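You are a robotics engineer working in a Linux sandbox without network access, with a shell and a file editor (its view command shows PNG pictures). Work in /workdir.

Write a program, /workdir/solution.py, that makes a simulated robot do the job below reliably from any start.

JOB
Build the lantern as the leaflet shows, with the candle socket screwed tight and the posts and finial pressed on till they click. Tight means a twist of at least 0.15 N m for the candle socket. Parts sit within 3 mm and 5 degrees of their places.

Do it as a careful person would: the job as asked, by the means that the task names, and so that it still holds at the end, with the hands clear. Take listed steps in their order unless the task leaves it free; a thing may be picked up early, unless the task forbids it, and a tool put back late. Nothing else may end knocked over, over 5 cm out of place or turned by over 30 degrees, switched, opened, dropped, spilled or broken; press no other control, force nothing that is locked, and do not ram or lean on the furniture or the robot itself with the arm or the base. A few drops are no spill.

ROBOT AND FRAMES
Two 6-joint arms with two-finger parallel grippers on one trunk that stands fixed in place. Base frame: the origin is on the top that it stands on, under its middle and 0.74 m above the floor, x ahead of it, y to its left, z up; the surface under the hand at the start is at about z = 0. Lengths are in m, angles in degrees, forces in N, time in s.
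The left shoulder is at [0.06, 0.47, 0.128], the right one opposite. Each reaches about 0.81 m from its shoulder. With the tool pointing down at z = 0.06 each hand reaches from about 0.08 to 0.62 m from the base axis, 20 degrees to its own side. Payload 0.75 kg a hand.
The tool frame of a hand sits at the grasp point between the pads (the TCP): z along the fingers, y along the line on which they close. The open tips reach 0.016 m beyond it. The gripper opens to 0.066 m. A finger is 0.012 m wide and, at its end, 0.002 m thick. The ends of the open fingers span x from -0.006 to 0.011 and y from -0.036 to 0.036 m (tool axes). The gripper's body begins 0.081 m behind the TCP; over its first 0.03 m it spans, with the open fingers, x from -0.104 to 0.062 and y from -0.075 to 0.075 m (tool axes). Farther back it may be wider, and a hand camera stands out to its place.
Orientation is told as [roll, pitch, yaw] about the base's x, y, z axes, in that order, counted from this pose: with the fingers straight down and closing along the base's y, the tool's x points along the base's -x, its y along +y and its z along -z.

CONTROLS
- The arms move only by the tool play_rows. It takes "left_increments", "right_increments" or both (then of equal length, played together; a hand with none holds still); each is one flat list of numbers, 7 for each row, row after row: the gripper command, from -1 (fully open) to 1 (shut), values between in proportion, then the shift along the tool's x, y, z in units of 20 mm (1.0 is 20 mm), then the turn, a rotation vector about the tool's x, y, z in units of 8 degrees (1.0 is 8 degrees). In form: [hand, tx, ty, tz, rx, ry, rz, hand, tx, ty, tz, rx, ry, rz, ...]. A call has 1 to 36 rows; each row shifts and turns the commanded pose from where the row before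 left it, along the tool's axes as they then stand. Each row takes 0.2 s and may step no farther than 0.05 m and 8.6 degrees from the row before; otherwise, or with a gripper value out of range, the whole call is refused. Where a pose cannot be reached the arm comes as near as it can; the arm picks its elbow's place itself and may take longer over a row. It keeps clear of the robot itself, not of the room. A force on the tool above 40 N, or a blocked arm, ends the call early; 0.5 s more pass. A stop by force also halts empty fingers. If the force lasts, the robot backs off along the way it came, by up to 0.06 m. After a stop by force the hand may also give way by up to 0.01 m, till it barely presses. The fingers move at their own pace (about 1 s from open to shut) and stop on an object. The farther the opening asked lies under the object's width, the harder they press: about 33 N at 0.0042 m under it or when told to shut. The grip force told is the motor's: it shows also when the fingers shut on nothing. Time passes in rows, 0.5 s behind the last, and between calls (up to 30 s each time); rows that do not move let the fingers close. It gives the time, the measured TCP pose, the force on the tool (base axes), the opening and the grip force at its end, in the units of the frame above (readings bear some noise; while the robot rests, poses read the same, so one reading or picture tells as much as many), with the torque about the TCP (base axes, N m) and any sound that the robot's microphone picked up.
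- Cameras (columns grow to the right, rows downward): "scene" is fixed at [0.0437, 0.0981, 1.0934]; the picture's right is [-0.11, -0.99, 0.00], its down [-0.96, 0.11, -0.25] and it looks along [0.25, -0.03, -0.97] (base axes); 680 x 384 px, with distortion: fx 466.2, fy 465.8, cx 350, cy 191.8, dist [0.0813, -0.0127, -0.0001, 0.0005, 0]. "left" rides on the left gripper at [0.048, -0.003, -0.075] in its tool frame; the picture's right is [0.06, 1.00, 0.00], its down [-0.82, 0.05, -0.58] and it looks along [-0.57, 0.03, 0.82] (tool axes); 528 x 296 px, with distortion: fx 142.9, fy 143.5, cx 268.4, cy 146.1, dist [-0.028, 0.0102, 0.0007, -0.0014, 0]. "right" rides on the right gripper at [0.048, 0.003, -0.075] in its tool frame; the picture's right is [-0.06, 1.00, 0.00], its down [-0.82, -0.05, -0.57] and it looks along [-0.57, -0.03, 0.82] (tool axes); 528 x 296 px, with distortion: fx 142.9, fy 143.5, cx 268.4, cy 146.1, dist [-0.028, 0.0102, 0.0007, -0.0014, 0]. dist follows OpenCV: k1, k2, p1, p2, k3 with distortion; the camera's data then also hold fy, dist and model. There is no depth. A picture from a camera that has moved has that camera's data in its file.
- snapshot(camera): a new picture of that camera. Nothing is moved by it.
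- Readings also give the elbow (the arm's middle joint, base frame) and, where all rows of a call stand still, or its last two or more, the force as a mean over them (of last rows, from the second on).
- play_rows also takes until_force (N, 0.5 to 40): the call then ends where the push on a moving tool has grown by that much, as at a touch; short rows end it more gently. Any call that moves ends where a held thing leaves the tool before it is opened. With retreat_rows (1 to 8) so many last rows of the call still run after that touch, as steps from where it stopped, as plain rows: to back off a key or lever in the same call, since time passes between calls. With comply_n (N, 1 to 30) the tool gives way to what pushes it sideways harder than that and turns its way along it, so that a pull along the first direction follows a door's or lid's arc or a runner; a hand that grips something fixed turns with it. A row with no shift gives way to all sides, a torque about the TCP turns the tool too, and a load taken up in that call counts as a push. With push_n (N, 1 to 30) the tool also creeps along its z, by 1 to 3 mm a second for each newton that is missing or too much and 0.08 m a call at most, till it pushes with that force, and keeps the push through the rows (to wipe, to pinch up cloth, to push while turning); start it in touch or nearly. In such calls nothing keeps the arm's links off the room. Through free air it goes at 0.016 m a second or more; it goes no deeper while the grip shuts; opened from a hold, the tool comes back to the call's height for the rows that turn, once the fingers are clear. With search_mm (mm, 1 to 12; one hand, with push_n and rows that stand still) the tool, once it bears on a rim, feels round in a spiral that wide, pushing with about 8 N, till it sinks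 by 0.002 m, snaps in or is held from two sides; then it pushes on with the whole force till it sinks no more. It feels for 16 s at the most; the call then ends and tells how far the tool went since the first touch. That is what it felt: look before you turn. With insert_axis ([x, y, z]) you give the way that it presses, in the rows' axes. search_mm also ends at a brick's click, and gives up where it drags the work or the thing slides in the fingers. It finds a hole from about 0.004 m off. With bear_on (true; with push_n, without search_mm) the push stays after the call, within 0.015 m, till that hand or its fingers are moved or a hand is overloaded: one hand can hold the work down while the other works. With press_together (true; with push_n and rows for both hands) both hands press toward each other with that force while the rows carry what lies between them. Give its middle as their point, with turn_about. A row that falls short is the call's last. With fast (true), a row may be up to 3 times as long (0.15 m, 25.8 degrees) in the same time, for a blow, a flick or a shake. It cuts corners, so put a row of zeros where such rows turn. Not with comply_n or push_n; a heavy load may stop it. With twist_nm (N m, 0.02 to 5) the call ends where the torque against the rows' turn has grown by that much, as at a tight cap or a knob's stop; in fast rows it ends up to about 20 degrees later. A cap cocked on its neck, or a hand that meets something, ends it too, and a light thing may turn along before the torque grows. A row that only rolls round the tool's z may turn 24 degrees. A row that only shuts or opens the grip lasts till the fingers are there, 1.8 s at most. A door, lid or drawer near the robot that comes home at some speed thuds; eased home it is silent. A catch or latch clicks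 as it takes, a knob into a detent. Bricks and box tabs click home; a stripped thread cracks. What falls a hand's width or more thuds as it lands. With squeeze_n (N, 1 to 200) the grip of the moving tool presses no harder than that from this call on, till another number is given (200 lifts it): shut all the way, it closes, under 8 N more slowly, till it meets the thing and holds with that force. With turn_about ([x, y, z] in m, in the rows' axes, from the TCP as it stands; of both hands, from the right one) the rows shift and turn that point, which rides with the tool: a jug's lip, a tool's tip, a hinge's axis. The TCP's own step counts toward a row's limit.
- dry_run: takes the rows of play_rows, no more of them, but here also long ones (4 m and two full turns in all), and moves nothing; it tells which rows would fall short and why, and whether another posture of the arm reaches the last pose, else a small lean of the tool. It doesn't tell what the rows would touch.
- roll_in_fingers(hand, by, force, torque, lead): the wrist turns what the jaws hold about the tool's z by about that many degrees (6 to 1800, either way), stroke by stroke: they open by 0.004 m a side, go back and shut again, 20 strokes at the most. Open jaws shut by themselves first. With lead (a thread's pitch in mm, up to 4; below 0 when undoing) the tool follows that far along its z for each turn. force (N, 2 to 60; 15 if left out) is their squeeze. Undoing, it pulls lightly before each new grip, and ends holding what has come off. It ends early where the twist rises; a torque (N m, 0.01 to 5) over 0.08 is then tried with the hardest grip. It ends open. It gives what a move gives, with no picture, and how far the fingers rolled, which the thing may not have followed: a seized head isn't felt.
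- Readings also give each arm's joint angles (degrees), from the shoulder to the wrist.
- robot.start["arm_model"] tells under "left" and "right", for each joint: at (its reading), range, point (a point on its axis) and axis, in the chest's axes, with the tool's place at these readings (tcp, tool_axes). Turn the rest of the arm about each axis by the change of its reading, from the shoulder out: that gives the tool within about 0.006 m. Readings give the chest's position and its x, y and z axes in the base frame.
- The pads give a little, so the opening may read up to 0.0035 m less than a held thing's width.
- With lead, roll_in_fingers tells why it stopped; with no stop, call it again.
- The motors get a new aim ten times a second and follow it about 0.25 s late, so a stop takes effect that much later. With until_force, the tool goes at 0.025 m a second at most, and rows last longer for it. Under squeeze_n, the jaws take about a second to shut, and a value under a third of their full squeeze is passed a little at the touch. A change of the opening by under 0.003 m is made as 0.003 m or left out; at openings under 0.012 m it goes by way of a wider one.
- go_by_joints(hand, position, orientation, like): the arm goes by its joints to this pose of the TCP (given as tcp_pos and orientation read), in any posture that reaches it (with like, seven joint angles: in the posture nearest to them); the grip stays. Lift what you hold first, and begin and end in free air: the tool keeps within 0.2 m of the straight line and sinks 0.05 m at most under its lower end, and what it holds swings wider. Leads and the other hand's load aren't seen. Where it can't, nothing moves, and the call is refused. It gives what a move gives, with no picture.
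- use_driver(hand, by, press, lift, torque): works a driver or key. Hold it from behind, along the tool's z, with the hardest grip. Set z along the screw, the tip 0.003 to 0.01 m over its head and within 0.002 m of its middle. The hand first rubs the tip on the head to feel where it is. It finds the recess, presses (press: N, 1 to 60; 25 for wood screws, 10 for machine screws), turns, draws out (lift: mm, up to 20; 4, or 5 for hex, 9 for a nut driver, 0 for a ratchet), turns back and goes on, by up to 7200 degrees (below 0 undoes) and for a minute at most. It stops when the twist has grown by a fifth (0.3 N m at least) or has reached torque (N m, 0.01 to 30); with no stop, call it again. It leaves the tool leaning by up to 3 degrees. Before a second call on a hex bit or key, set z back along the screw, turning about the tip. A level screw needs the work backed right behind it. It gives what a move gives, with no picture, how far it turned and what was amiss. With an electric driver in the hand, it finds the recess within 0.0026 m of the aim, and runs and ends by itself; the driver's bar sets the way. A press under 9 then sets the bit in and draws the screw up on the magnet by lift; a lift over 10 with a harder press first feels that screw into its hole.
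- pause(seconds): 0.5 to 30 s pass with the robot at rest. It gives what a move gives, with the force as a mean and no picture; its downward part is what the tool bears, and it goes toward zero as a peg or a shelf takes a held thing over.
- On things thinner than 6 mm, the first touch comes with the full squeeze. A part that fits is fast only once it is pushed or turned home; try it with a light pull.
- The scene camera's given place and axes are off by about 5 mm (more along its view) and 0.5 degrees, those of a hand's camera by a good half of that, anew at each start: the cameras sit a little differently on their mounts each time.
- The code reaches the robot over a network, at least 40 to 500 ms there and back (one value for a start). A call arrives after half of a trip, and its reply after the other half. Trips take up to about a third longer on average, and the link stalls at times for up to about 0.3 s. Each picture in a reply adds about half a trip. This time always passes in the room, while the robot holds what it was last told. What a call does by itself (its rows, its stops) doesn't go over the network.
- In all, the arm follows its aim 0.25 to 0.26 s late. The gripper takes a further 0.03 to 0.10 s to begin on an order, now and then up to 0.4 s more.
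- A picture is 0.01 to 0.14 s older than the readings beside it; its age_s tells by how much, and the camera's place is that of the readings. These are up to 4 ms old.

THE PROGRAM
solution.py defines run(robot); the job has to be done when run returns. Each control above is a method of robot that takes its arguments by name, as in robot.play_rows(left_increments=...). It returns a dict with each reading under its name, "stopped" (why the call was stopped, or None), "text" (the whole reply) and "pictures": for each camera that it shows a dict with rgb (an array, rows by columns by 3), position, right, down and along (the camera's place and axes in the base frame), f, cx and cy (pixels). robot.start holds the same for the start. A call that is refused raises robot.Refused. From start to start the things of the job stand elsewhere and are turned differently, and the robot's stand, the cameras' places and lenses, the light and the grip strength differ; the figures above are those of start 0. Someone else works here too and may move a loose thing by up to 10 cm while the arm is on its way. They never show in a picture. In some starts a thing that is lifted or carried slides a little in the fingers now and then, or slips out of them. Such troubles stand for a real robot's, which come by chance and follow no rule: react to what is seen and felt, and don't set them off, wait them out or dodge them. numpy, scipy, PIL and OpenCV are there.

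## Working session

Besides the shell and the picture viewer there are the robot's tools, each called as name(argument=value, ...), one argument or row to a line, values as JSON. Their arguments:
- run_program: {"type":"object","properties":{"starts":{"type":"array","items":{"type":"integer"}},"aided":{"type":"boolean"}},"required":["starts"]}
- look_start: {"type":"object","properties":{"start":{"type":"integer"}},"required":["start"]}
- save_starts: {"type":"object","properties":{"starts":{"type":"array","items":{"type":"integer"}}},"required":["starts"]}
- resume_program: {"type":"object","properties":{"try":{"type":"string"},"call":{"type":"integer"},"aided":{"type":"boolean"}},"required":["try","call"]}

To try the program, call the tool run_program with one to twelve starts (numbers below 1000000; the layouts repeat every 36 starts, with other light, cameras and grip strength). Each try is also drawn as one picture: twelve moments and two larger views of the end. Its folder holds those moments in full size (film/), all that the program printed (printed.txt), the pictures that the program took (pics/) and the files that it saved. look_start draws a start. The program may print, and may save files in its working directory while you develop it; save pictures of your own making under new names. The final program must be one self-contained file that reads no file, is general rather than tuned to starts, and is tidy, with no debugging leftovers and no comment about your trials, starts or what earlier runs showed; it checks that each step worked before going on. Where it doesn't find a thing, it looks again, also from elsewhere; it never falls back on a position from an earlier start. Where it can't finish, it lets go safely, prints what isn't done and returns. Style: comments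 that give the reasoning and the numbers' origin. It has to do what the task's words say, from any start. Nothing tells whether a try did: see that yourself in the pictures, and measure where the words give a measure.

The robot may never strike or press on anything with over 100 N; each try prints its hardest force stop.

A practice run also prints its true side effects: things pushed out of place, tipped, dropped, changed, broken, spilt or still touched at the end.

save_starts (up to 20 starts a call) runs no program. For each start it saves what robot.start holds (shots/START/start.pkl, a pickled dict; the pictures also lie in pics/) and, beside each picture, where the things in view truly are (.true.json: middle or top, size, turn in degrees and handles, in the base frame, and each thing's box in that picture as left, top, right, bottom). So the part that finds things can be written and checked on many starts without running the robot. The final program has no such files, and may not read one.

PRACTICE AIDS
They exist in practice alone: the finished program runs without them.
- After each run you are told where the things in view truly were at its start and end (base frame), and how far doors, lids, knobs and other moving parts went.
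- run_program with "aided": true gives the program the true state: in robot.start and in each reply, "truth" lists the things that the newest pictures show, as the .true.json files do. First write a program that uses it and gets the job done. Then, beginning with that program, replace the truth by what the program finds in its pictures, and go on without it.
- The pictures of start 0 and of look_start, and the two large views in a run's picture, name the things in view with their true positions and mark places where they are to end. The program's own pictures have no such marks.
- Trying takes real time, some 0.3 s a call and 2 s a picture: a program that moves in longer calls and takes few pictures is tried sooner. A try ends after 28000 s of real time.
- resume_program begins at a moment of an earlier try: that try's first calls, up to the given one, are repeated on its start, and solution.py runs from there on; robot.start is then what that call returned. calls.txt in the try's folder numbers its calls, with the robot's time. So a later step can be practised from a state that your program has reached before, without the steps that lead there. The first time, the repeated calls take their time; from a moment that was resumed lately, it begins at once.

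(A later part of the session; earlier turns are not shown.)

```bash
cd /workdir && cat src/40_motion.py
```

```text
# ---------------------------------------------------------------------------------- keeping clear

OPEN = 66 * MM


@functools.lru_cache(None)
def finger_balls(width):
    """Balls (x, y, z, radius) that fill the two tapering fingers, in the tool frame."""
    balls = []
    for z in (15, 10, 3, -6, -18, -32, -48, -62):
        radius = np.interp(z, (-55, -35, -15, 5, 16), (25, 23, 15.5, 7, 2)) / 2
        near, far = np.interp(z, (-62, -40, 16), (26, 20, 8.3)), np.interp(z, (-55, 16), (-28, -1.5))
        for x, side in itertools.product(np.linspace(far + 0.7 * radius, near - 0.7 * radius, 3), (1, -1)):
            balls.append((x, side * (width / MM / 2 + radius), z, radius))
    return np.array(balls) * MM


# Rail, motor housing, camera and wrist, as the other hand's camera shows them, and 3 mm more.
HAND_BALLS = np.array([(x, y, -84, 16) for x in (-18, 10) for y in range(-63, 64, 18)]
                      + [(x, y, z, 19) for x in (-45, -72, -101) for y in (-11, 11) for z in (-105, -122)]
                      + [(52, 0, -81, 15), (38, 0, -104, 15)] + [(0, 0, z, 46) for z in (-130, -165, -200)]) * MM
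FOREARM_BALLS = np.array([(0, 0, z, 36 if 90 < z < 200 else 52) for z in range(0, 281, 40)]) * MM
UPPER_ARM_BALLS = np.array([(0, 0, z, 52) for z in range(130, 311, 45)]) * MM


def load_balls(shape, frame):
    """Points all over a held shape, as balls without a radius."""
    points = []
    for middle, half in shape.bulk:
        size = half if len(half) == 3 else half[[0, 0, 1]]
        grid = np.array(list(itertools.product(*(np.linspace(-1, 1, 2 + int(h / 0.012)) for h in size))))
        if len(half) == 2:
            grid[:, :2] = unit(grid[:, :2])
        points.append(middle + size * grid[np.abs(grid).max(axis=1) > 0.7])
    return np.pad(carry(frame, np.vstack(points)), ((0, 0), (0, 1)))


def arm_balls(width, load=None):
    """Balls that fill the upper arm, the forearm and the hand with its load, and what their gaps count.
    The fingers' place is known much better than the outline of the rest, so theirs count threefold."""
    hand = [(HAND_BALLS, 1), (finger_balls(round(width, 3)), 3)]
    if load is not None:
        hand.append((load_balls(load.shape, load.local), 1))
    return [np.vstack([np.c_[balls, np.full(len(balls), gain)] for balls, gain in link])
            for link in ([(UPPER_ARM_BALLS, 1)], [(FOREARM_BALLS, 1)], hand)]


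def gaps_to(things, points, far):
    """How far each point is from the bulk of some (shape, pose) pairs, as long as that is not far."""
    gaps, squares = np.full(len(points), far), np.square(points).sum(axis=1)
    for shape, frame in things:
        for middle, half in shape.bulk:
            middle = carry(frame, middle)
            near = np.flatnonzero(squares - 2 * points @ middle + middle @ middle < (np.linalg.norm(half) + far) ** 2)
            local = np.abs((points[near] - middle) @ frame[:3, :3])
            beyond = (local if len(half) == 3 else np.c_[np.hypot(local[:, 0], local[:, 1]), local[:, 2]]) - half
            distance = np.linalg.norm(np.maximum(beyond, 0), axis=1) + np.minimum(beyond.max(axis=1), 0)
            gaps[near] = np.minimum(gaps[near], distance)
    return gaps


class Room:
    """Tells how far one arm stays from the table and from a list of (shape, pose) pairs."""

    def __init__(self, world, hand, things, balls, table=True):
        self.world, self.hand, self.things, self.balls, self.table = world, hand, things, balls, table
        self.radius, self.gain = np.vstack(balls)[:, 3:].T

    def clearance(self, joints):
        """The least gap for each row of joints; gaps over 5 cm are not told apart."""
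        joints = np.atleast_2d(joints)
        if len(joints) >= 400:
            return np.concatenate([self.clearance(some) for some in np.array_split(joints, len(joints) // 200)])
        points = np.concatenate([balls[:, :3] @ frame[:, :3, :3].transpose(0, 2, 1) + frame[:, None, :3, 3]
                                 for balls, frame in zip(self.balls, self.world.links(self.hand, joints))], axis=1)
        gaps = gaps_to(self.things, points.reshape(-1, 3), 0.11).reshape(points.shape[:2])
        if self.table:
            gaps = np.minimum(gaps, points[..., 2])
        return np.minimum(((gaps - self.radius) * self.gain).min(axis=1), 0.05)

    def route(self, start, goal):
        """Joint waypoints from start to goal: straight if that is free, else up and over."""
        def lifted(joints, height):
            return np.clip(solve(self.hand, raised(forward(self.hand, joints), height)), JOINT_LOW, JOINT_HIGH)

        def trials():
            yield [start, goal]
            for up, down in sorted(itertools.product((0, 0.03, 0.07, 0.12, 0.18), repeat=2), key=sum)[1:]:
                yield [start, lifted(start, up), lifted(goal, down), goal]
            random = self.world.random
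            for count in range(400):
                ends = lifted(start, random.uniform(0, 0.12)), lifted(goal, random.uniform(0, 0.12))
                ways = np.linspace(*ends, 3 + count % 2)[1:-1]
                ways = ways + random.normal(size=ways.shape) * (18, 14, 14, 25, 20, 25) * DEG * (0.5 + count / 300)
                yield [start, ends[0], *np.clip(ways - (0, 10 * DEG, 0, 0, 0, 0), JOINT_LOW, JOINT_HIGH), ends[1], goal]

        # In mid-air the arm cuts corners and trails by a centimetre or two; near the ends it may
        # be as close to things as the ends themselves are.
        ends = self.clearance(np.array([start, goal]))
        if ends[1] < -2 * MM:
            raise NoWay(f"there is no room for the {self.hand} arm")
        best, shortfall = None, np.inf
        for count, trial in enumerate(trials()):
            path = np.vstack([start, *between(trial, 2.5 * DEG)])
            gone = np.cumsum(np.append(0, np.linalg.norm(np.diff(path, axis=0), axis=1))) * 0.3
            wanted = np.minimum(0.022, np.minimum(ends[0] + 0.25 * gone, ends[1] + 0.25 * (gone[-1] - gone)))
            gaps = self.clearance(path)
            short = (wanted - gaps).max() + (gaps < np.minimum(ends.min() - MM, 4 * MM)).any()
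            if short < shortfall:
                best, shortfall = trial, short
            if shortfall < (2 + count / 25) * MM:
                return best
        raise NoWay(f"the {self.hand} arm has no free way")


def between(waypoints, step):
    """Rows of joints, no more than a step apart, that lead from the first waypoint through the rest."""
    return [row for a, b in zip(waypoints, waypoints[1:]) if np.abs(b - a).max() > 1e-6
            for row in np.linspace(a, b, 1 + int(np.ceil(np.abs(b - a).max() / step)))[1:]]


# ---------------------------------------------------------------------------------- moving

# In N m per radian, from the force that the readings tell for a command beyond a stop.
STIFFNESS = np.array([66, 160, 212, 100, 100, 30])


def lag(joints):
    """How far friction keeps each joint behind its command, as moves to and fro show it. The
    shoulder's grows with the load as the arm stretches out."""
    return np.array([0.33 * DEG, 0.52 * DEG + 0.0068 * joints[1], 0.42 * DEG, 0.05 * DEG, 0.05 * DEG, 0.25 * DEG])


def sides(change):
    """The side to which each joint's command leads for a move: none where it hardly has to turn."""
    return np.clip(change / (0.12 * DEG), -1, 1)


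def resting_pose(world, hand):
    """A pose close to the shoulder, clear of the work, that hides little of it from the scene camera."""
    eye = world.camera("scene")[0][:3, 3]
    spots = np.array(list(itertools.product(np.arange(0.03, 0.54, 0.03), np.arange(-0.45, 0.63, 0.03), [0.0])))
    poses = []
    for outward, (radius, height, lean) in itertools.product((20, 45, 70, 95), ((0.2, 0.3, 0), (0.3, 0.42, 40))):
        towards = -SENSE[hand] * outward * DEG
        poses.append(pose(SHOULDER[hand] * (1, 1, 0) + turn(2, towards) @ (radius, 0, height),
                          tool_axes(towards, lean * DEG)))
    room = Room(world, hand, world.scene(()), arm_balls(OPEN))
    return min((tool for tool in poses if room.clearance(solve(hand, tool))[0] > 0.03), key=lambda tool: np.isfinite(
        first_hits(world.arm(hand, solve(hand, tool)), eye, unit(spots - eye))[0]).sum())


class Arms:
    """Drives the arms to true poses, through their readings' errors and their joints' friction."""

    def __init__(self, robot, world):
        self.robot, self.world = robot, world
        self.reply = robot.start
        self.opening = dict.fromkeys(HANDS, OPEN)
        self.aim = dict(world.joints)       # the commanded joints, as far as they are known
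        self.rest = {hand: resting_pose(world, hand) for hand in HANDS}

    def call(self, control, **arguments):
        try:
            self.reply = getattr(self.robot, control)(**arguments)
        except self.robot.Refused as refusal:
            raise Trouble(f"{control} was refused: {refusal}") from None
        for hand in HANDS:
            self.world.read_joints(hand, solve(hand, read_pose(self.reply, hand)))
            self.world.width[hand] = self.reply[hand + "_width"]
        return self.reply

    def play(self, hand, aims, **options):
        """Plays one row for each row of joints, or more where the step is too long for one."""
        rows, last = [], forward(hand, self.aim[hand])
        for tool in forward(hand, np.array(aims)):
            step = inverse(last) @ tool
            shift, twist = step[:3, 3], spin_of(step[:3, :3])
            count = int(max(np.linalg.norm(shift) / 0.048, np.linalg.norm(twist) / (8.4 * DEG))) + 1
            rows += [[1 - 2 * self.opening[hand] / OPEN, *(shift @ spin(twist * k / count) / count / 0.02),
                      *(twist / count / (8 * DEG))] for k in range(count)]
            last = tool
        for first in range(0, len(rows), 36):
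            self.call("play_rows", **{hand + "_increments": np.ravel(rows[first:first + 36]).tolist()}, **options)
            if self.reply["stopped"]:
                break
        self.aim[hand] = self.world.joints[hand] if self.reply["stopped"] else aims[-1]
        return self.reply

    def room(self, hand):
        world, load = self.world, self.world.load(hand)
        return Room(world, hand, world.scene([OTHER[hand]], [load]),
                    arm_balls(max(world.width[hand], self.opening[hand]), load))

    def free(self, reply):
        if reply["stopped"]:
            raise Trouble(f"a move was cut short: {reply['stopped']}")

    def arrive(self, hand, route, tool, trust):
        """Plays a route and ends it from half a degree beyond the friction's reach, with every joint
        turning as it will when the tool sinks. The lag is then known, and with it the command;
        trust is how much this one reading counts in that, as each move has some noise of its own."""
        goal = route[-1]
        change = self.world.joints_for(hand, raised(tool, -0.01)) - goal
        way, behind = np.where(change > -0.02 * DEG, 1, -1), lag(goal)
        rest = goal + sides(change) * behind
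        rows = between(route[:-1] + [goal - way * (behind + 0.5 * DEG)], 6 * DEG)
        self.free(self.play(hand, rows + rows[-1:] + [goal + way * behind] * 2 + [rest]))
        self.aim[hand] = rest + trust * (self.world.joints[hand] - goal)

    def travel(self, hand, tool, *next_poses):
        """Goes to a pose round whatever is in the way, ready to sink from there. The other arm
        withdraws if it hinders that or the poses that come next."""
        world, other = self.world, OTHER[hand]
        goals = world.joints_for(hand, np.array([tool, *next_poses]))
        if joint_room(goals[0]) < -3 * DEG:
            raise NoWay(f"the {hand} arm does not reach")
        balls = self.room(hand).balls
        if Room(world, hand, world.arm(other, world.joints[other]), balls, table=False).clearance(goals).min() < 5 * MM:
            self.park(other)
        try:
            route = self.room(hand).route(world.joints[hand], goals[0])
        except NoWay:
            self.park(other)
            route = self.room(hand).route(world.joints[hand], goals[0])
        self.arrive(hand, route, tool, 1.0)

    def visit(self, hand, tool):
        """Goes roughly to a pose, which is enough for a look."""
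        goal = self.world.joints_for(hand, tool)
        if np.abs(goal - self.world.joints[hand]).max() > 3 * DEG:
            rows = between(self.room(hand).route(self.world.joints[hand], goal), 6 * DEG)
            self.free(self.play(hand, rows + rows[-1:]))

    def park(self, hand):
        self.visit(hand, self.rest[hand])

    def settle(self, hand, tool, near, point=(0, 0, 0)):
        """Moves to a pose close by, again and again until a point of the tool is near enough to its aim."""
        for count in range(5):
            error = carry(self.world.pose(hand), point) - carry(tool, point)
            if np.linalg.norm(error * (1, 1, 0.5)) < near * (1 + count / 8) and miss(self.world.pose(hand), tool)[1] < DEG:
                return
            self.arrive(hand, [self.aim[hand], self.world.joints_for(hand, tool)], tool, 0.6)

    def line(self, hand, tool, step):
        """Rows straight to a pose, each joint's command leading by its lag."""
        start = self.world.pose(hand)
        twist = np.append(tool[:3, 3] - start[:3, 3], spin_of(tool[:3, :3] @ start[:3, :3].T))
        length = np.linalg.norm(twist[:3])
        count = int(length / step) + 1
        path = self.world.joints_for(hand, np.array([nudged(start, twist * k / count) for k in range(count + 1)]))
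        return [joints + sides((joints - before) * count * min(0.01 / max(length, 1e-4), 1)) * lag(joints)
                for before, joints in zip(path, path[1:])]

    def slide(self, hand, tool, step=8 * MM, **options):
        rows = self.line(hand, tool, step)
        return self.play(hand, rows + rows[-1:], **options)

    def sink(self, hand, tool, step):
        """Slides gently down to a pose and tells how far short of it the tool stays. The force
        reading also jumps as friction changes, so a stop only counts once the tool gets no farther."""
        short = np.inf
        while True:
            stopped = self.slide(hand, tool, step, until_force=10)["stopped"]
            before, short = short, self.world.pose(hand)[2, 3] - tool[2, 3]
            if not stopped or min(short, before - short) < 2 * MM:
                return short

    def heights(self, hand, most):
        """Heights up to the most to which the tool can rise straight, and the joints there."""
        heights = np.linspace(0, most, 21)
        joints = self.world.joints_for(hand, raised([self.world.pose(hand)] * len(heights), heights))
        reached = np.logical_and.accumulate((joint_room(joints) > -4 * DEG) | (heights == 0))
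        return heights[reached], joints[reached]

    def rise(self, hand, height):
        self.free(self.slide(hand, raised(self.world.pose(hand), self.heights(hand, height)[0][-1]), 12 * MM))

    def withdraw(self, hand):
        """Rises straight until the hand and its load are 2 cm clear of everything."""
        heights, joints = self.heights(hand, 0.2)
        height = heights[np.minimum(self.room(hand).clearance(joints), 0.02).argmax()]
        if height > 0:
            self.rise(hand, height)

    def roll(self, hand, angle, step, **options):
        """Turns the tool about its own z, which takes the last joint alone."""
        count = int(abs(angle) / step) + 1
        row = [1 - 2 * self.opening[hand] / OPEN, 0, 0, 0, 0, 0, angle / count / (8 * DEG)]
        self.call("play_rows", **{hand + "_increments": row * count}, **options)
        turned = self.aim[hand] + (0, 0, 0, 0, 0, SENSE[hand] * angle)
        self.aim[hand] = self.world.joints[hand] if self.reply["stopped"] else turned
        return self.reply

    def press(self, hand, point, force):
        """Presses a point straight down. A soft joint pushes by as much as its command lies beyond
        it, so each is sent as far ahead as its share of the force asks; 0 takes the push off."""
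        joints = self.world.joints[hand]
        ahead = -force * (lever(point - self.world.pose(hand)[:3, 3]) @ jacobian(hand, joints))[2] / STIFFNESS
        aim = joints + ahead + sides(ahead) * lag(joints)
        return self.play(hand, [*np.linspace(self.aim[hand], aim, 5)[1:], aim, aim])

    def grip(self, hand, opening, **options):
        self.opening[hand] = opening
        return self.play(hand, [self.aim[hand]] * 3, **options)
```

```bash
cd /workdir && cat src/50_plan.py src/dev.py
```

```text
# ---------------------------------------------------------------------------------- choosing grips

Plan = collections.namedtuple("Plan", "cost hand grip goal")
# grips: (cost, tool pose on the part); width: of the part between the pads; opening: of the fingers
# round it; squeeze in N; lift: what frees it from where it stands; stroke: its way into its place.
Handling = collections.namedtuple("Handling", "grips width opening squeeze lift stroke")
ALL_ROUND = np.arange(24) * 15 * DEG
SQUARE = np.arange(4) * 90 * DEG
STANDOFF = 50 * MM      # how far over a grip the free travel ends: the fingers then clear every part
HOVER = 25 * MM         # and how far over the start of a stroke


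def pinches(point, depth, headings, leans, cost=0.0, middle=2.5):
    """Grips with the fingertips so many mm past a point. The fingers' middle lies 2.5 mm along the tool's x."""
    return [(cost, pose(np.array(point) * MM, tool_axes(towards, lean * DEG)) @ pose(np.array([-middle, 0, depth - 16]) * MM))
            for towards in headings for lean in leans]


def pane_grips():
    """On the top border, best in its middle, where the pane hangs straight."""
    return sum((pinches((along, 0, 119), 11, SQUARE[::2], range(-40, 71, 10), abs(along) / 40)
                for along in (0, 14, -14, 26, -26)), [])


def frame_grips():
    """Across a bar, as deep as the table allows."""
    grips = []
    for side, along, lean in itertools.product(SQUARE, (0, 18, -18), range(-35, 56, 10)):
        low = 2.2 + 5 * np.cos(lean * DEG) + 5 * abs(np.sin(lean * DEG))
        grips += [(cost, pose(axes=turn(2, side)) @ grip)
                  for cost, grip in pinches((along, 56, low), 5, SQUARE[::2], [lean], abs(along) / 30)]
    return grips


def handling(grips, width, spare, squeeze, lift, stroke):
    return Handling(grips, width * MM, min((width + 2 * spare) * MM, OPEN), squeeze, lift * MM, stroke * MM)


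# Grips that lean by 45 degrees or so on a lying part lean as much the other way once it stands.
# Thin tin and wax get a light squeeze.
DISH = handling(pinches((0, 0, 11), 8.3, ALL_ROUND, (0, 12, -12, 24)), 55, 6, 8, 25, 17)
SOCKET = handling(pinches((0, 0, 29), 8, ALL_ROUND, range(-135, 136, 9)), 28.5, 7, 200, 30, 12)
# Screwing turns the hand round its own axis, which has to be the socket's.
SCREWING = handling(pinches((0, 0, 30), 9, ALL_ROUND, [0], middle=0), 28.5, 7, 200, 0, 0)
CANDLE = handling(pinches((0, 0, 44), 11, ALL_ROUND, range(-90, 91, 10)), 20, 8, 15, 25, 20)
POST = handling(pinches((0, 0, 114), 14, SQUARE, range(-90, 91, 10)), 23, 6, 200, 30, 15)
PANE = handling(pane_grips(), 4, 7, 200, 40, 131)
FRAME = handling(frame_grips(), 32, 7, 200, 25, 12)
ROOF = handling(pinches((0, 0, 60), 8, ALL_ROUND, range(-30, 61, 10)), 32, 7, 200, 25, 13)
FINIAL = handling(pinches((0, 0, 19.4), 8, ALL_ROUND, range(-90, 91, 6)), 28, 7, 200, 30, 12)


def turned(frame, headings, cost=0.0):
    """Places that differ by a turn about the upright."""
    return [(cost, pose(frame[:3, 3], turn(2, towards) @ frame[:3, :3])) for towards in headings]


def strain(room, tools, heights):
    """A cost for each tool pose, also raised by some heights: 0 where the joints and the gaps are
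    roomy, growing as either gets tight, infinite where it cannot be done."""
    _, first, back = np.unique(tools.reshape(-1, 16).round(4) + 0.0, axis=0, return_index=True, return_inverse=True)
    distinct = tools.reshape(-1, 4, 4)[first]
    joints = np.array([room.world.joints_for(room.hand, raised(distinct, height)) for height in heights])
    spare = joint_room(joints).min(axis=0)
    # The fingers must close about level, and the wrist must not have to swing over on the way up.
    spare[(np.abs(distinct[:, 2, 1]) > 0.4) | (np.abs(joints[-1] - joints[0]).max(axis=1) > 70 * DEG)] = -1
    gap = np.where(spare > -2 * DEG, 0.05, -1.0)
    for rows in joints:
        some = np.flatnonzero(gap > -2 * MM)
        if len(some):
            gap[some] = np.minimum(gap[some], room.clearance(rows[some]))
    cost = (np.maximum(1 - spare / (10 * DEG), 0) * 1.5 + np.maximum(-spare / DEG, 0) * 2
            + np.maximum(1 - gap / (15 * MM), 0) + np.maximum(1 - gap / (5 * MM), 0) * 4 + np.maximum(-gap / MM, 0) * 3
            + np.square(joints[0][:, [3, 5]] / (170 * DEG)).sum(axis=1) * 0.4)
    # A stretched arm is sluggish and turns each move's noise into a wide swing of elbow and wrist.
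    cost += np.maximum((75 * DEG - joints[:, :, 2].min(axis=0)) / (25 * DEG), 0) ** 2
    return np.where(gap > -2 * MM, cost, np.inf)[back.ravel()].reshape(tools.shape[:-2])


def slant(tools):
    """Upright fingers see and press best. Leaning ones do better with the camera under them, and
    they lean sideways only where nothing else will do."""
    lean = np.arccos(np.clip(-tools[..., 2, 2], -1, 1)) / (40 * DEG)
    return lean**2 * np.where(tools[..., 2, 0] > 0, 0.75, 0.5) + 8 * np.abs(tools[..., 2, 1])


def taking(world, hand, how, frames):
    """The cost of each grip on a part at each of some poses."""
    costs, grips = (np.array(column) for column in zip(*how.grips))
    tools = np.array(frames)[:, None] @ grips
    room = Room(world, hand, world.scene(()), arm_balls(how.opening))
    return costs + slant(tools) + strain(room, tools, (0, 0.2 * STANDOFF, 0.5 * STANDOFF, STANDOFF))


def placing(world, hand, part, how, grips, goals):
    """The cost of each (cost, pose) goal with each grip."""
    costs, frames = (np.array(column) for column in zip(*goals))
    tools = frames[:, None] @ grips
    room = Room(world, hand, world.scene((), [part]), arm_balls(how.opening))
    return costs[:, None] + slant(tools) + strain(room, tools, (0, how.stroke, max(how.stroke + HOVER, STANDOFF)))


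def choose(world, part, how, goals, starts=None):
    """The hand, the grip and the goal's number that take a part to one of its goals with the least
    strain: one plan for each pose that it might start from, or for the one that it has."""
    starts = [world.pose(part)] if starts is None else starts
    plans = [Plan(np.inf, None, None, None)] * len(starts)
    for hand in HANDS:
        first = taking(world, hand, how, starts)
        usable = np.flatnonzero(np.isfinite(first).any(axis=0))
        if len(usable):
            grips = np.array([how.grips[index][1] for index in usable])
            second = placing(world, hand, part, how, grips, goals)
            for start, costs in enumerate(first[:, usable] + second.min(axis=0)):
                best = costs.argmin()
                if costs[best] < plans[start].cost:
                    plans[start] = Plan(costs[best], hand, grips[best], second[:, best].argmin())
    return plans


def free_spots(world, part, count=8):
    """Spots of bare table, spread out, on which a part can be set down for a change of grip."""
    spots = grid(np.array([(0.1, -0.3), (0.46, 0.42)]), 0.02)
    gaps = gaps_to(world.scene((), [part]), spots + 0.01 * UP, 0.2)
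    merit = np.minimum(gaps - part.shape.radius, 0.06) - 0.1 * np.linalg.norm(spots - (0.27, 0.05, 0), axis=1)
    merit[gaps < part.shape.radius + 0.015] = -np.inf
    chosen = []
    while len(chosen) < count and np.isfinite(merit.max()):
        chosen.append(spots[merit.argmax()])
        merit[np.linalg.norm(spots - chosen[-1], axis=1) < 0.07] = -np.inf
    return chosen


def viewpoints(world, hand, point, ranges, rises):
    """Tool poses all round a point whose camera has it just past the fingertips, with their headings."""
    tools, headings = [], []
    for towards, distance, rise in itertools.product(ALL_ROUND, ranges, rises):
        axes = tool_axes(towards, (68 - rise) * DEG)
        sight = turn(2, towards) @ turn(1, rise * DEG)[:, 0]
        tools.append(pose(point - distance * sight - axes @ world.seat[hand][:3, 3], axes))
        headings.append(towards)
    return np.array(tools), np.array(headings)


def lookout(world, hand, marks, busy=(), across=None, ranges=(0.2, 0.25, 0.3), rises=(12, 25, 40)):
    """A pose from which a hand sees some points well, clear of the other arm where it is and at
    some poses to come; if a heading is given, it looks across that. Returns a cost and the pose."""
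    other = OTHER[hand]
    worker = [world.arm(other, world.joints_for(other, tool)) for tool in busy]
    room = Room(world, hand, world.scene([other] if busy else []) + sum(worker, []), arm_balls(OPEN))
    middle = marks.mean(axis=0)
    tools, headings = viewpoints(world, hand, middle, ranges, rises)
    joints = world.joints_for(hand, tools)
    cost = strain(room, tools, [0]) + np.linalg.norm(tools[:, :3, 3] - middle, axis=1) * 6
    cost += np.minimum(np.abs(joints - world.joints[hand]).sum(axis=1) / (120 * DEG), 0.6)
    if across is not None:
        cost += np.cos(headings - across) ** 2 * 1.5
    screens = world.scene([other] if busy else [])
    best = np.inf, None
    for index in np.argsort(cost)[:40]:
        if cost[index] >= best[0]:
            break
        eye = (tools[index] @ world.seat[hand])[:3, 3]
        reach = np.linalg.norm(marks - eye, axis=1)
        hidden = np.mean(first_hits(screens, eye, unit(marks - eye))[0] < reach - 0.03)
        total = cost[index] + 4 * hidden + max(1 - room.clearance(joints[index])[0] / 0.03, 0) * 4
        if total < best[0]:
            best = total, tools[index]
    return best


# Where each part belongs, in the frame of what carries it.
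DISH_PLACE = pose((0, 0, BASE_TOP))
SOCKET_START = pose((0, 0, BASE_TOP + 5 * MM))      # on the start of the thread
SOCKET_PLACE = pose((0, 0, BASE_TOP + 2 * MM))      # three turns of 1 mm farther down, on the dish
CANDLE_PLACE = pose((0, 0, 19 * MM))
POST_PLACES = [pose((POST_OFFSET * x, POST_OFFSET * y, BASE_TOP)) for x, y in CORNERS]
PANE_PLACES = [pose(axes=turn(2, side)) @ pose((POST_OFFSET, 0, BASE_TOP), turn(2, 90 * DEG)) for side in SQUARE]
FRAME_PLACE = pose((0, 0, BASE_TOP + 130 * MM))
ROOF_PLACE = pose((0, 0, 0.8 * MM))
FINIAL_PLACE = pose((0, 0, 67.5 * MM))
# The leaflet's order of the panes, and their order round the lantern, anticlockwise from above.
PANES = ("green", "blue", "red", "yellow")
PANES_ROUND = ("red", "yellow", "blue", "green")
# ======== DEV HOOKS ========
import pickle, os, time, json, builtins, traceback
SHORT={'lantern base':'base','drip dish':'dish','lantern candle':'candle','candle socket':'socket','roof finial':'finial','tin roof':'roof','top frame':'frame','post holder':'holder','pane holder':'rack','grooved post':'post'}
DEV=dict(n=0,k=0,truth=None,t=0,known={})
np.set_printoptions(linewidth=200,suppress=True,precision=1)
INRUN='/runs/' in os.getcwd()
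def print(*a,**k):
    k.pop('flush',None)
    if INRUN:
        with open('log.txt','a') as f: builtins.print(*a,file=f,**k)
    else: builtins.print(*a,**k)
def note(*a):
    print(*a)
    if INRUN:
        with open('notes.txt','a') as f: builtins.print('t%.0f #%d k%d'%(DEV['t'],DEV['n'],DEV['k']),*a,file=f)
class Spy:
    def __init__(s,robot): s.r=robot;s.start=robot.start;s.Refused=robot.Refused
    def __getattr__(s,name):
        def f(**k):
            DEV['n']+=1
            r=getattr(s.r,name)(**k)
            if 'truth' in r: DEV['truth']=r['truth']
            if name!='snapshot':
                DEV['t']=r['time']
                h=k.get('hand') or ('left' if 'left_increments' in k else 'right')
                o={a:(np.round(b,2).tolist() if isinstance(b,list) else b) for a,b in k.items() if 'incre' not in a and a!='hand'}
                extra={a:b for a,b in r.items() if not any(t in a for t in('tcp_pos','orientation','force','torque','width','joint','elbow','chest','text','time','truth','pictures','stopped','stops so'))}
                line='  #%d t%.0f %s r%d %s F%s w%.1f %s %s'%(DEV['n'],r['time'],h[0],len(k.get(h+'_increments',[]))//7,o or '',np.round(r.get(h+'_mean force',r[h+'_contact_force'])).astype(int),r[h+'_width']*1e3,(r['stopped'] or '').split(';')[0].replace('stopped in ','').replace('the ',''),extra or '')
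                if 'twist_nm' in k: line+=' Mz %.2f'%r[h+'_ft_torque'][2]
                hard=(r['stopped'] and not ('grew' in r['stopped'])) or (r.get('heard') and 'snap' not in str(r.get('heard')))
                (note if hard else print)(line)
                with open('texts.txt','a') as t: t.write('#%d %s\n%s\n'%(DEV['n'],name,r['text']))
            return r
        return f
def state_of(job):
    w=job.world;nm=lambda p:p if p is None or isinstance(p,str) else '@'+p.name
    return dict(state=w.state.copy(),spread=w.spread.copy(),bodies={k:(nm(b.parent),b.local,b.fast) for k,b in w.bodies.items()},joints=dict(w.joints),width=dict(w.width),
      arms={k:dict(getattr(job.arms,k)) for k in('aim','opening')},n=DEV['n'],k=DEV['k'],sides=job.sides,confirmed=[b.name for b in job.eyes.confirmed])
def restore(job,S):
    w=job.world;w.state,w.spread=S['state'].copy(),S['spread'].copy();w.joints.update(S['joints']);w.width.update(S['width'])
    for k,(p,l,f) in S['bodies'].items(): b=w.bodies[k];b.parent=w.bodies[p[1:]] if p and p[0]=='@' else p;b.local=l;b.fast=f
    for k,v in S['arms'].items(): getattr(job.arms,k).update(v)
    job.sides=S['sides'];job.eyes.confirmed={w.bodies[k] for k in S['confirmed']}
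    DEV['n'],DEV['k']=S['n'],S['k']
def wrap(cls,name):
    def deco(g):
        f=getattr(cls,name);setattr(cls,name,lambda self,*a,**k:g(f,self,*a,**k))
    return deco
def twist_txt(a,b): return '[%.1f %.1f %.1f]mm [%.1f %.1f %.1f]d'%(*(a[:3,3]-b[:3,3])/MM,*spin_of(a[:3,:3]@b[:3,:3].T)/DEG)
lean=lambda T:int(round(np.arccos(np.clip(-T[2,2],-1,1))/DEG*(1 if T[2,0]<=1e-6 else -1)))
def truths():
    T=DEV['truth'] or [];return list(T.values()) if isinstance(T,dict) else T
def short_of(t): return SHORT.get(t['name'],t['name'])
MID=dict(base=26,dish=6,socket=19.5,candle=30.5,post=63.5,frame=6.5,roof=39.5,finial=17,holder=12,rack=17)
def centre(w,b): return carry(w.pose(b),[0,0,MID.get(b.name.split()[0],64)*MM])
def truth_of(w,b):
    c=[t for t in truths() if short_of(t)==b.name.rstrip(' 1234')]
    return min(c,key=lambda t:np.linalg.norm(t['centre']-centre(w,b))) if c else None
def err_txt(job,b):
    w=job.world;t=truth_of(w,b)
    if t is None: return ''
    if b.name!='base':
        e=centre(w,b)-t['centre'];B=DEV['known'].get('base')
        if B is not None and np.linalg.norm(B-t['centre'])<.4: e=e-(centre(w,job.base)-B)
    else: DEV['known']['base']=np.array(t['centre']);e=centre(w,b)-t['centre']
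    return 'E[%.1f %.1f %.1f]'%tuple(e/MM)
if INRUN:
  @wrap(Eyes,'snapshot')
  def _(f,self,camera):
    data=self.robot.snapshot(camera=camera)
    picture=Picture(camera,data['pictures'][camera])
    if camera in HANDS: self.world.read_joints(camera,solve(camera,picture.given@inverse(self.world.seat[camera])))
    DEV['k']+=1;os.makedirs('looks',exist_ok=True)
    pickle.dump((camera,data['pictures'][camera],state_of(DEV['job']),data.get('truth')),open('looks/%03d.pkl'%DEV['k'],'wb'))
    for t in truths():
        n=short_of(t)
        if n in('base','holder','rack'):
            old=DEV['known'].get(n+'_');DEV['known'][n+'_']=(np.array(t['centre']),t['yaw'])
            if old and (np.linalg.norm(old[0]-t['centre'])>.0035 or abs(old[1]-t['yaw'])>2.5): note('   TRUE MOVE',n,(t['centre']-old[0])/MM,t['yaw']-old[1])
    return picture
  @wrap(Eyes,'look')
  def _(f,self,camera,*bodies,**k):
    w=self.world;before={b:(b.local.copy()) for b in bodies if b is not None and b.local is not None}
    r=f(self,camera,*bodies,**k)
    print('  look%d %s'%(DEV['k'],camera[0]),' '.join('%s:%.2f(%.1f %.1fd)%s'%(b.name.replace(' pane','').replace(' ',''),v,miss(before[b],b.local)[0]/MM,miss(before[b],b.local)[1]/DEG,err_txt(DEV['job'],b)) for b,v in r.items() if b in before and v is not None))
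    pickle.dump(state_of(DEV['job']),open('looks/%03d_after.pkl'%DEV['k'],'wb'))
    return r
  @wrap(Search,'place')
  def _(f,self,area,*a,**k):
    t=time.process_time();r=f(self,area,*a,**k);b=self.body;T=truth_of(self.world,b) if r else None
    e=np.linalg.norm((centre(self.world,b)-T['centre'])[:2])/MM if T else -1
    (note if not r or e>32 or DEV.get('step') else print)('  search',b.name,self.picture.camera,'k%d'%DEV['k'],r,'err %.0f'%e,'%.0fs'%(time.process_time()-t))
    return r
  @wrap(Eyes,'find')
  def _(f,self,body): print(' FIND',body.name);return f(self,body)
  for _n in('travel','slide'):
    @wrap(Arms,_n)
    def _(f,self,hand,tool,*a,**k):
        n0=DEV['n'];r=f(self,hand,tool,*a,**k)
        if DEV['n']>n0: print('     err',twist_txt(self.world.pose(hand),tool))
        return r
  @wrap(Arms,'sink')
  def _(f,self,*a):
    r=f(self,*a);(note if r>5.5*MM else print)('   short %.1f'%(r/MM));return r
  @wrap(Job,'take')
  def _(f,self,part,how,plan):
    print('TAKE',part.name,plan.hand,'lean',lean(self.world.pose(part)@plan.grip),'cost %.1f'%plan.cost);return f(self,part,how,plan)
  @wrap(Job,'set_down')
  def _(f,self,part,how,carrier,place):
    (print if carrier else note)('SET',part.name,'on',carrier and carrier.name,'lean',lean(self.world.pose(carrier)@place@inverse(part.local)));return f(self,part,how,carrier,place)
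  @wrap(Job,'astray')
  def _(f,self,part,carrier,place):
    r=f(self,part,carrier,place)
    if r!=DEV.get('ast') and (DEV.get('ast') is None or abs(r-DEV['ast'])>1e-5): print('   astray %.1f'%(r/MM),twist_txt(self.world.pose(part),self.world.pose(carrier)@place)) if r<.05 else 0
    DEV['ast']=r;return r
  @wrap(Job,'sweep')
  def _(f,self): r=f(self);print('SWEEP',r[0],r[2]/DEG);return r
  @wrap(Job,'recover')
  def _(f,self,trouble,regrip): note('TROUBLE',trouble,'regrip' if regrip else '');return f(self,trouble,regrip)
  def run(robot):
    robot=Spy(robot);first=0;me=os.getcwd().split('start')[-1].split('_')[0]
    R=json.load(open('/workdir/resume.json')) if os.path.exists('/workdir/resume.json') and robot.start['time']>0 else None
    if R: robot.start=pickle.load(open('/workdir/runs/%s/start.pkl'%R[0],'rb'))
    job=DEV['job']=Job(robot)
    if R: restore(job,pickle.load(open('/workdir/runs/%s/cp_%d.pkl'%tuple(R),'rb')));first=R[1]+1
    pickle.dump(dict(robot.start),open('start.pkl','wb'))
    try:
      for i,(name,step) in list(enumerate(job.steps()))[first:]:
        DEV['step']=i
        if not job.attempt(step): note('GAVE UP',name);builtins.print('GAVE UP',name);break
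        pickle.dump(state_of(job),open('cp_%d.pkl'%i,'wb'));note('== %d'%i,name,'cpu %.0f'%time.process_time())
        if os.path.exists('/workdir/STOP'): break
      job.finish()
    except Exception: note('CRASH',traceback.format_exc());builtins.print('CRASH')
    job.eyes.snapshot('scene')
```

```bash
cd /workdir && cat src/60_find.py
```

```text
# ---------------------------------------------------------------------------------- finding things

TABLE = np.array([(-0.06, -0.58), (0.60, 0.72)])    # corners of the top, as far as the arms work on it
BACK = np.array([(0.36, -0.12), (0.60, 0.30)])      # the part of it, along the wall, where the leaflet can lean
FURNITURE = 4       # mm by which the shapes of the leaflet and the shelves may be wrong
MOVED = 0.12        # how far from its place a thing is looked for first: it may be moved by 10 cm


def area_round(point, reach):
    return np.clip(point[:2] + reach * np.array([[-1], [1]]), *TABLE)


class Search:
    """Looks for a body, with all that rides on it, in one picture."""

    def __init__(self, world, picture, body):
        self.world, self.picture, self.body = world, picture, body
        self.family = world.family(body)
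        # Pixels that show other known things, or lie on the picture's border, are covered.
        camera = world.camera(picture.camera)[0]
        columns, rows = np.meshgrid(*(np.arange(1, size, 3) for size in picture.size))
        rays = picture.rays(np.c_[columns.ravel(), rows.ravel()]) @ camera[:3, :3].T
        others = world.scene(without=[member for member, _ in self.family])
        mask = np.isfinite(first_hits(others, camera[:3, 3], rays)[0]).reshape(rows.shape)
        mask[[0, -1]], mask[:, [0, -1]] = True, True
        mask = cv2.resize(mask.astype(np.uint8), None, fx=3, fy=3, interpolation=cv2.INTER_NEAREST)
        self.covered = cv2.dilate(mask, np.ones((5, 5), np.uint8))
        # Most of the rest of the top is bare, which gives the table's colour in this light.
        tint, top = picture.tints(0.8), picture.pixels(carry(inverse(camera), grid(TABLE, 0.01)))[None]
        bare = sample(tint, top)[sample(self.covered, top, cv2.INTER_NEAREST) == 0]
        self.tint = tint - np.median(bare if len(bare) else tint.reshape(-1, 3), axis=0).astype(np.float32)

    def judge(self, frame, shifts):
        """The best few (likeness, pose) among a pose's shifts. A few edges weed out most of them."""
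        camera = self.world.camera(self.picture.camera)[0]
        edges = Edges(self.picture, camera, [(member.shape, local) for member, local in self.family], frame, [], -120)
        if np.sum(~edges.crease) < 10:
            return []
        edges.keep(self.world.random.permutation(len(edges)))
        for count, kept in ((16, 80), (120, 3)):
            some = copy.copy(edges)
            some.keep(slice(count))
            pixels = self.picture.pixels(some.seen + (shifts @ camera[:3, :3])[:, None])
            score = some.likeness(self.tint, self.covered, pixels, 1.6, strict=self.body.rough < FURNITURE)
            best = np.argsort(-score)[:kept]
            shifts, score = shifts[best], score[best]
        return [(value, pose(shift) @ frame) for value, shift in zip(score, shifts)]

    def scan(self, area, rests):
        """Slides the outline over an area of the table in all its turns; the best places come first.
        It is drawn anew for each tile, as it changes with the angle of view."""
        eye, radius = self.world.camera(self.picture.camera)[0][:3, 3], self.body.shape.radius
        tile = min(0.22 if self.picture.camera == "scene" else 0.1, (area[1] - area[0]).max())
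        found = []
        for centre, (rest, period) in itertools.product(grid(area, tile), rests):
            pixel = np.linalg.norm(centre - eye) / self.picture.focal[0]
            shifts = grid(np.array([[-1, -1], [1, 1]]) * tile / 2, max(min(1.8 * pixel, radius / 7), 1.5 * MM))
            # From one turn to the next, the rim moves by some 6 px.
            for towards in np.arange(0, period + 1e-6, np.clip(6 * pixel / radius, 7 * DEG, 30 * DEG)):
                found += self.judge(pose(centre, turn(2, towards)) @ rest, shifts)
        return sorted(found, key=lambda entry: -entry[0])

    def place(self, area, rests, refuted=(), least=MATCH, merit=0.03):
        """Fits the body at the best places in turn and leaves it at the best of them, if enough of
        its edges match there and the match has some merit (1 is perfect). Tells whether it did."""
        world, body = self.world, self.body
        before = best = world.save()
        tried = []
        for score, frame in self.scan(area, rests):
            if score < 0.07 or len(tried) == 8:
                break
            if (any(miss(frame, other)[0] < 12 * MM and miss(frame, other)[1] < 20 * DEG for other in tried)
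                    or any(miss(frame, other)[0] < 25 * MM for other in refuted)):
                continue
            tried.append(frame)
            world.restore(before)
            world.spot(body, frame, doubt(6, 0.05, np.clip(0.4 / body.shape.radius, 4, 15), 0.3), self.picture.camera)
            share = world.observe(self.picture, body, whole=True, least=least) or 0
            fitted = sum(value for value, _ in self.judge(body.local, np.zeros((1, 3))))
            if share >= least and share * fitted > merit:
                best, merit = world.save(), share * fitted
        world.restore(best)
        return best is not before


class Eyes:
    """Takes the pictures, and moves idle hands to where they see what is wanted."""

    def __init__(self, robot, world, arms, things):
        self.robot, self.world, self.arms = robot, world, arms
        self.things = things        # what stands on the table at first, large things before small
        self.confirmed = set()      # what a hand has seen from close by
        self.fingers = world.add("fingers", None)

    def snapshot(self, camera):
        picture = Picture(camera, self.robot.snapshot(camera=camera)["pictures"][camera])
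        if camera in HANDS:
            self.world.read_joints(camera, solve(camera, picture.given @ inverse(self.world.seat[camera])))
        return picture

    def see_fingers(self, picture):
        world, hand = self.world, picture.camera
        self.fingers.shape = finger_shape(world.width[hand])
        world.put(self.fingers, np.eye(4), doubt(0.25, 0.15, 0.15), hand)
        world.observe(picture, self.fingers, arms=[OTHER[hand]])
        self.fingers.local = None

    def look(self, hand, *bodies, jump=4, anew=None):
        """Takes a picture and learns from the bodies in it; tells how well each one matched. Any of
        them may have crept a little since it was last seen, or jumped. One may be searched for
        anew round its place: from afar, a small thing's two ends are easily mixed up."""
        world, picture, shares = self.world, self.snapshot(hand), {}
        for body in dict.fromkeys(bodies):
            if body is None or not body.known or body.fast:
                continue
            if body is anew and body.parent is None and not body.large:
                Search(world, picture, body).place(area_round(body.local[:3, 3], 0.045), body.rests, merit=0.2)
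            if body.parent == hand and body.slender:
                shares[body] = world.observe(picture, body)
            else:
                world.loosen(body, 0.3 * body.give)
                shares[body] = world.track(picture, body, jump)
            if seen(shares[body]) and miss(world.pose(body), world.camera(hand)[0])[0] < 0.36:
                self.confirmed.add(body)
        return shares

    def standing(self, large=False):
        return [body for body in self.things if body.known and body.parent is None and (body.large or not large)]

    def peer(self, marks, hands=HANDS, across=None, rises=(35, 50, 65)):
        """Takes the free hand that does it best to look at some points; tells which, if either can."""
        world = self.world
        views = [(*lookout(world, hand, marks, across=across, rises=rises), hand) for hand in hands if not world.load(hand)]
        for _, tool, hand in sorted(views, key=lambda view: view[0]):
            if tool is not None:
                with contextlib.suppress(NoWay):
                    self.arms.park(OTHER[hand])
                    self.arms.opening[hand] = OPEN
                    self.arms.visit(hand, tool)
                    return hand
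        return None

    def marks(self, body):
        return load_balls(body.shape, self.world.pose(body))[:, :3]

    def confirm(self, body):
        """Has a hand check a thing's place from close by, if need be from two sides."""
        self.confirmed.discard(body)
        across = None
        for _ in range(2):
            hand = self.peer(self.marks(body), across=across)
            if hand:
                self.look(hand, *self.standing(large=True), body.root, body, *self.standing(), anew=body)
                across = heading(self.world.pose(hand)[:3, 1]) + np.pi / 2
            if body in self.confirmed:
                return True
        return False

    def rests_near(self, body):
        """A large thing with its load looks different from each side; it is taken to have been
        turned by less than 45 degrees. A small one may lie anyhow."""
        if body.parent is None and body.large:
            return [(pose(axes=turn(2, -45 * DEG) @ body.local[:3, :3]), 90 * DEG)]
        return body.rests

    def views(self, near):
        """Cameras with the areas to search in their pictures: from above first, then with the hands
        all over the table, beginning near a point."""
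        for area in (area_round(near, MOVED), TABLE, TABLE):
            for hand in HANDS:
                self.arms.park(hand)
            yield "scene", area
        for spot in sorted(grid(TABLE, 0.19), key=lambda spot: np.linalg.norm(spot[:2] - near[:2])):
            hand = self.peer(grid(area_round(spot, 0.06), 0.06), rises=(50, 65, 80))
            if hand:
                self.look(hand, *self.standing(large=True))
                yield hand, area_round(spot, 0.13)

    def lose(self, body, area):
        """Forgets where a thing is. Until it is found, the arms keep above all of an area."""
        height = max(carry(local, member.shape.corners)[:, 2].max() for member, local in self.world.family(body))
        body.haze = Shape().fills((area[1] - area[0]) / 2 / MM, 0, height / MM, at=area.mean(axis=0) / MM)
        body.local = None

    def find(self, body):
        """Makes sure of a thing's place, or else searches for it until a hand confirms a new one."""
        world, refuted, last = self.world, [], (body.parent, body.local)
        near, rests, area = np.append(TABLE.mean(axis=0), 0), body.rests, TABLE
        if body.known:
            world.loosen(body, 3 * body.give)
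            near, rests = world.pose(body)[:3, 3], self.rests_near(body)
            area = area_round(near, MOVED + body.shape.radius)
            if self.confirm(body):
                return
        self.lose(body, area)
        try:
            for camera, region in self.views(near) if rests else ():
                if Search(world, self.snapshot(camera), body).place(region, rests, refuted):
                    if self.confirm(body):
                        return
                    refuted.append(body.local)
                    self.lose(body, area)
            raise Trouble(f"the {body.name} is nowhere to be seen")
        except Trouble:
            body.parent, body.local = last
            raise

    def overlook(self, leaflet, shelves, merit):
        """Searches one picture from above for all that is not found yet. Small things have look-alikes,
        and have to show the given merit; the furniture is partly out of view, and needs few edges."""
        world, picture = self.world, self.snapshot("scene")
        if not leaflet.known:
            Search(world, picture, leaflet).place(BACK, leaflet.rests, least=0.3)
        if leaflet.known and not shelves.known:
            # The leaflet leans in the gap between the shelves.
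            area = leaflet.local[1, 3] * np.array([0, 1]) + [(0.46, -0.06), (0.58, 0.06)]
            Search(world, picture, shelves).place(area, shelves.rests, least=0.3)
        for body in self.things:
            if not body.known:
                Search(world, picture, body).place(TABLE, body.rests[:1], merit=merit / 2 if body.large else merit)

    def survey(self, base, leaflet, shelves):
        """Finds everything, and calibrates both arms on the base, whose square shows it best."""
        for hand in HANDS:
            self.see_fingers(Picture(hand, self.robot.start["pictures"][hand]))
        for body in self.things:
            if not body.known:
                self.lose(body, TABLE)
        # At first the arms hide much, and then only a clear match counts.
        self.overlook(leaflet, shelves, 0.4)
        for hand in HANDS:
            self.arms.park(hand)
        self.overlook(leaflet, shelves, 0.15)
        if not shelves.known:
            raise Trouble("the leaflet and the shelves cannot be made out")
        if not base.known:
            self.find(base)
        for hand, (across, rise) in itertools.product(HANDS, ((0, 55), (90, 40), (45, 70))):
            if self.peer(self.marks(base), [hand], across * DEG, (rise, rise + 12)):
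                if not seen(self.look(hand, *self.standing(large=True))[base]):
                    self.find(base)
        for body in self.things:
            if body not in self.confirmed:
                self.find(body)

    def check_table(self):
        """Looks from above whether one of the large things has been moved, as the arms might run into it."""
        world, picture = self.world, self.snapshot("scene")
        for body in self.standing(large=True):
            share = world.track(picture, body, 6, whole=True)
            if share is not None and share < MATCH:
                Search(world, picture, body).place(area_round(body.local[:3, 3], MOVED), self.rests_near(body), least=0.65)
```

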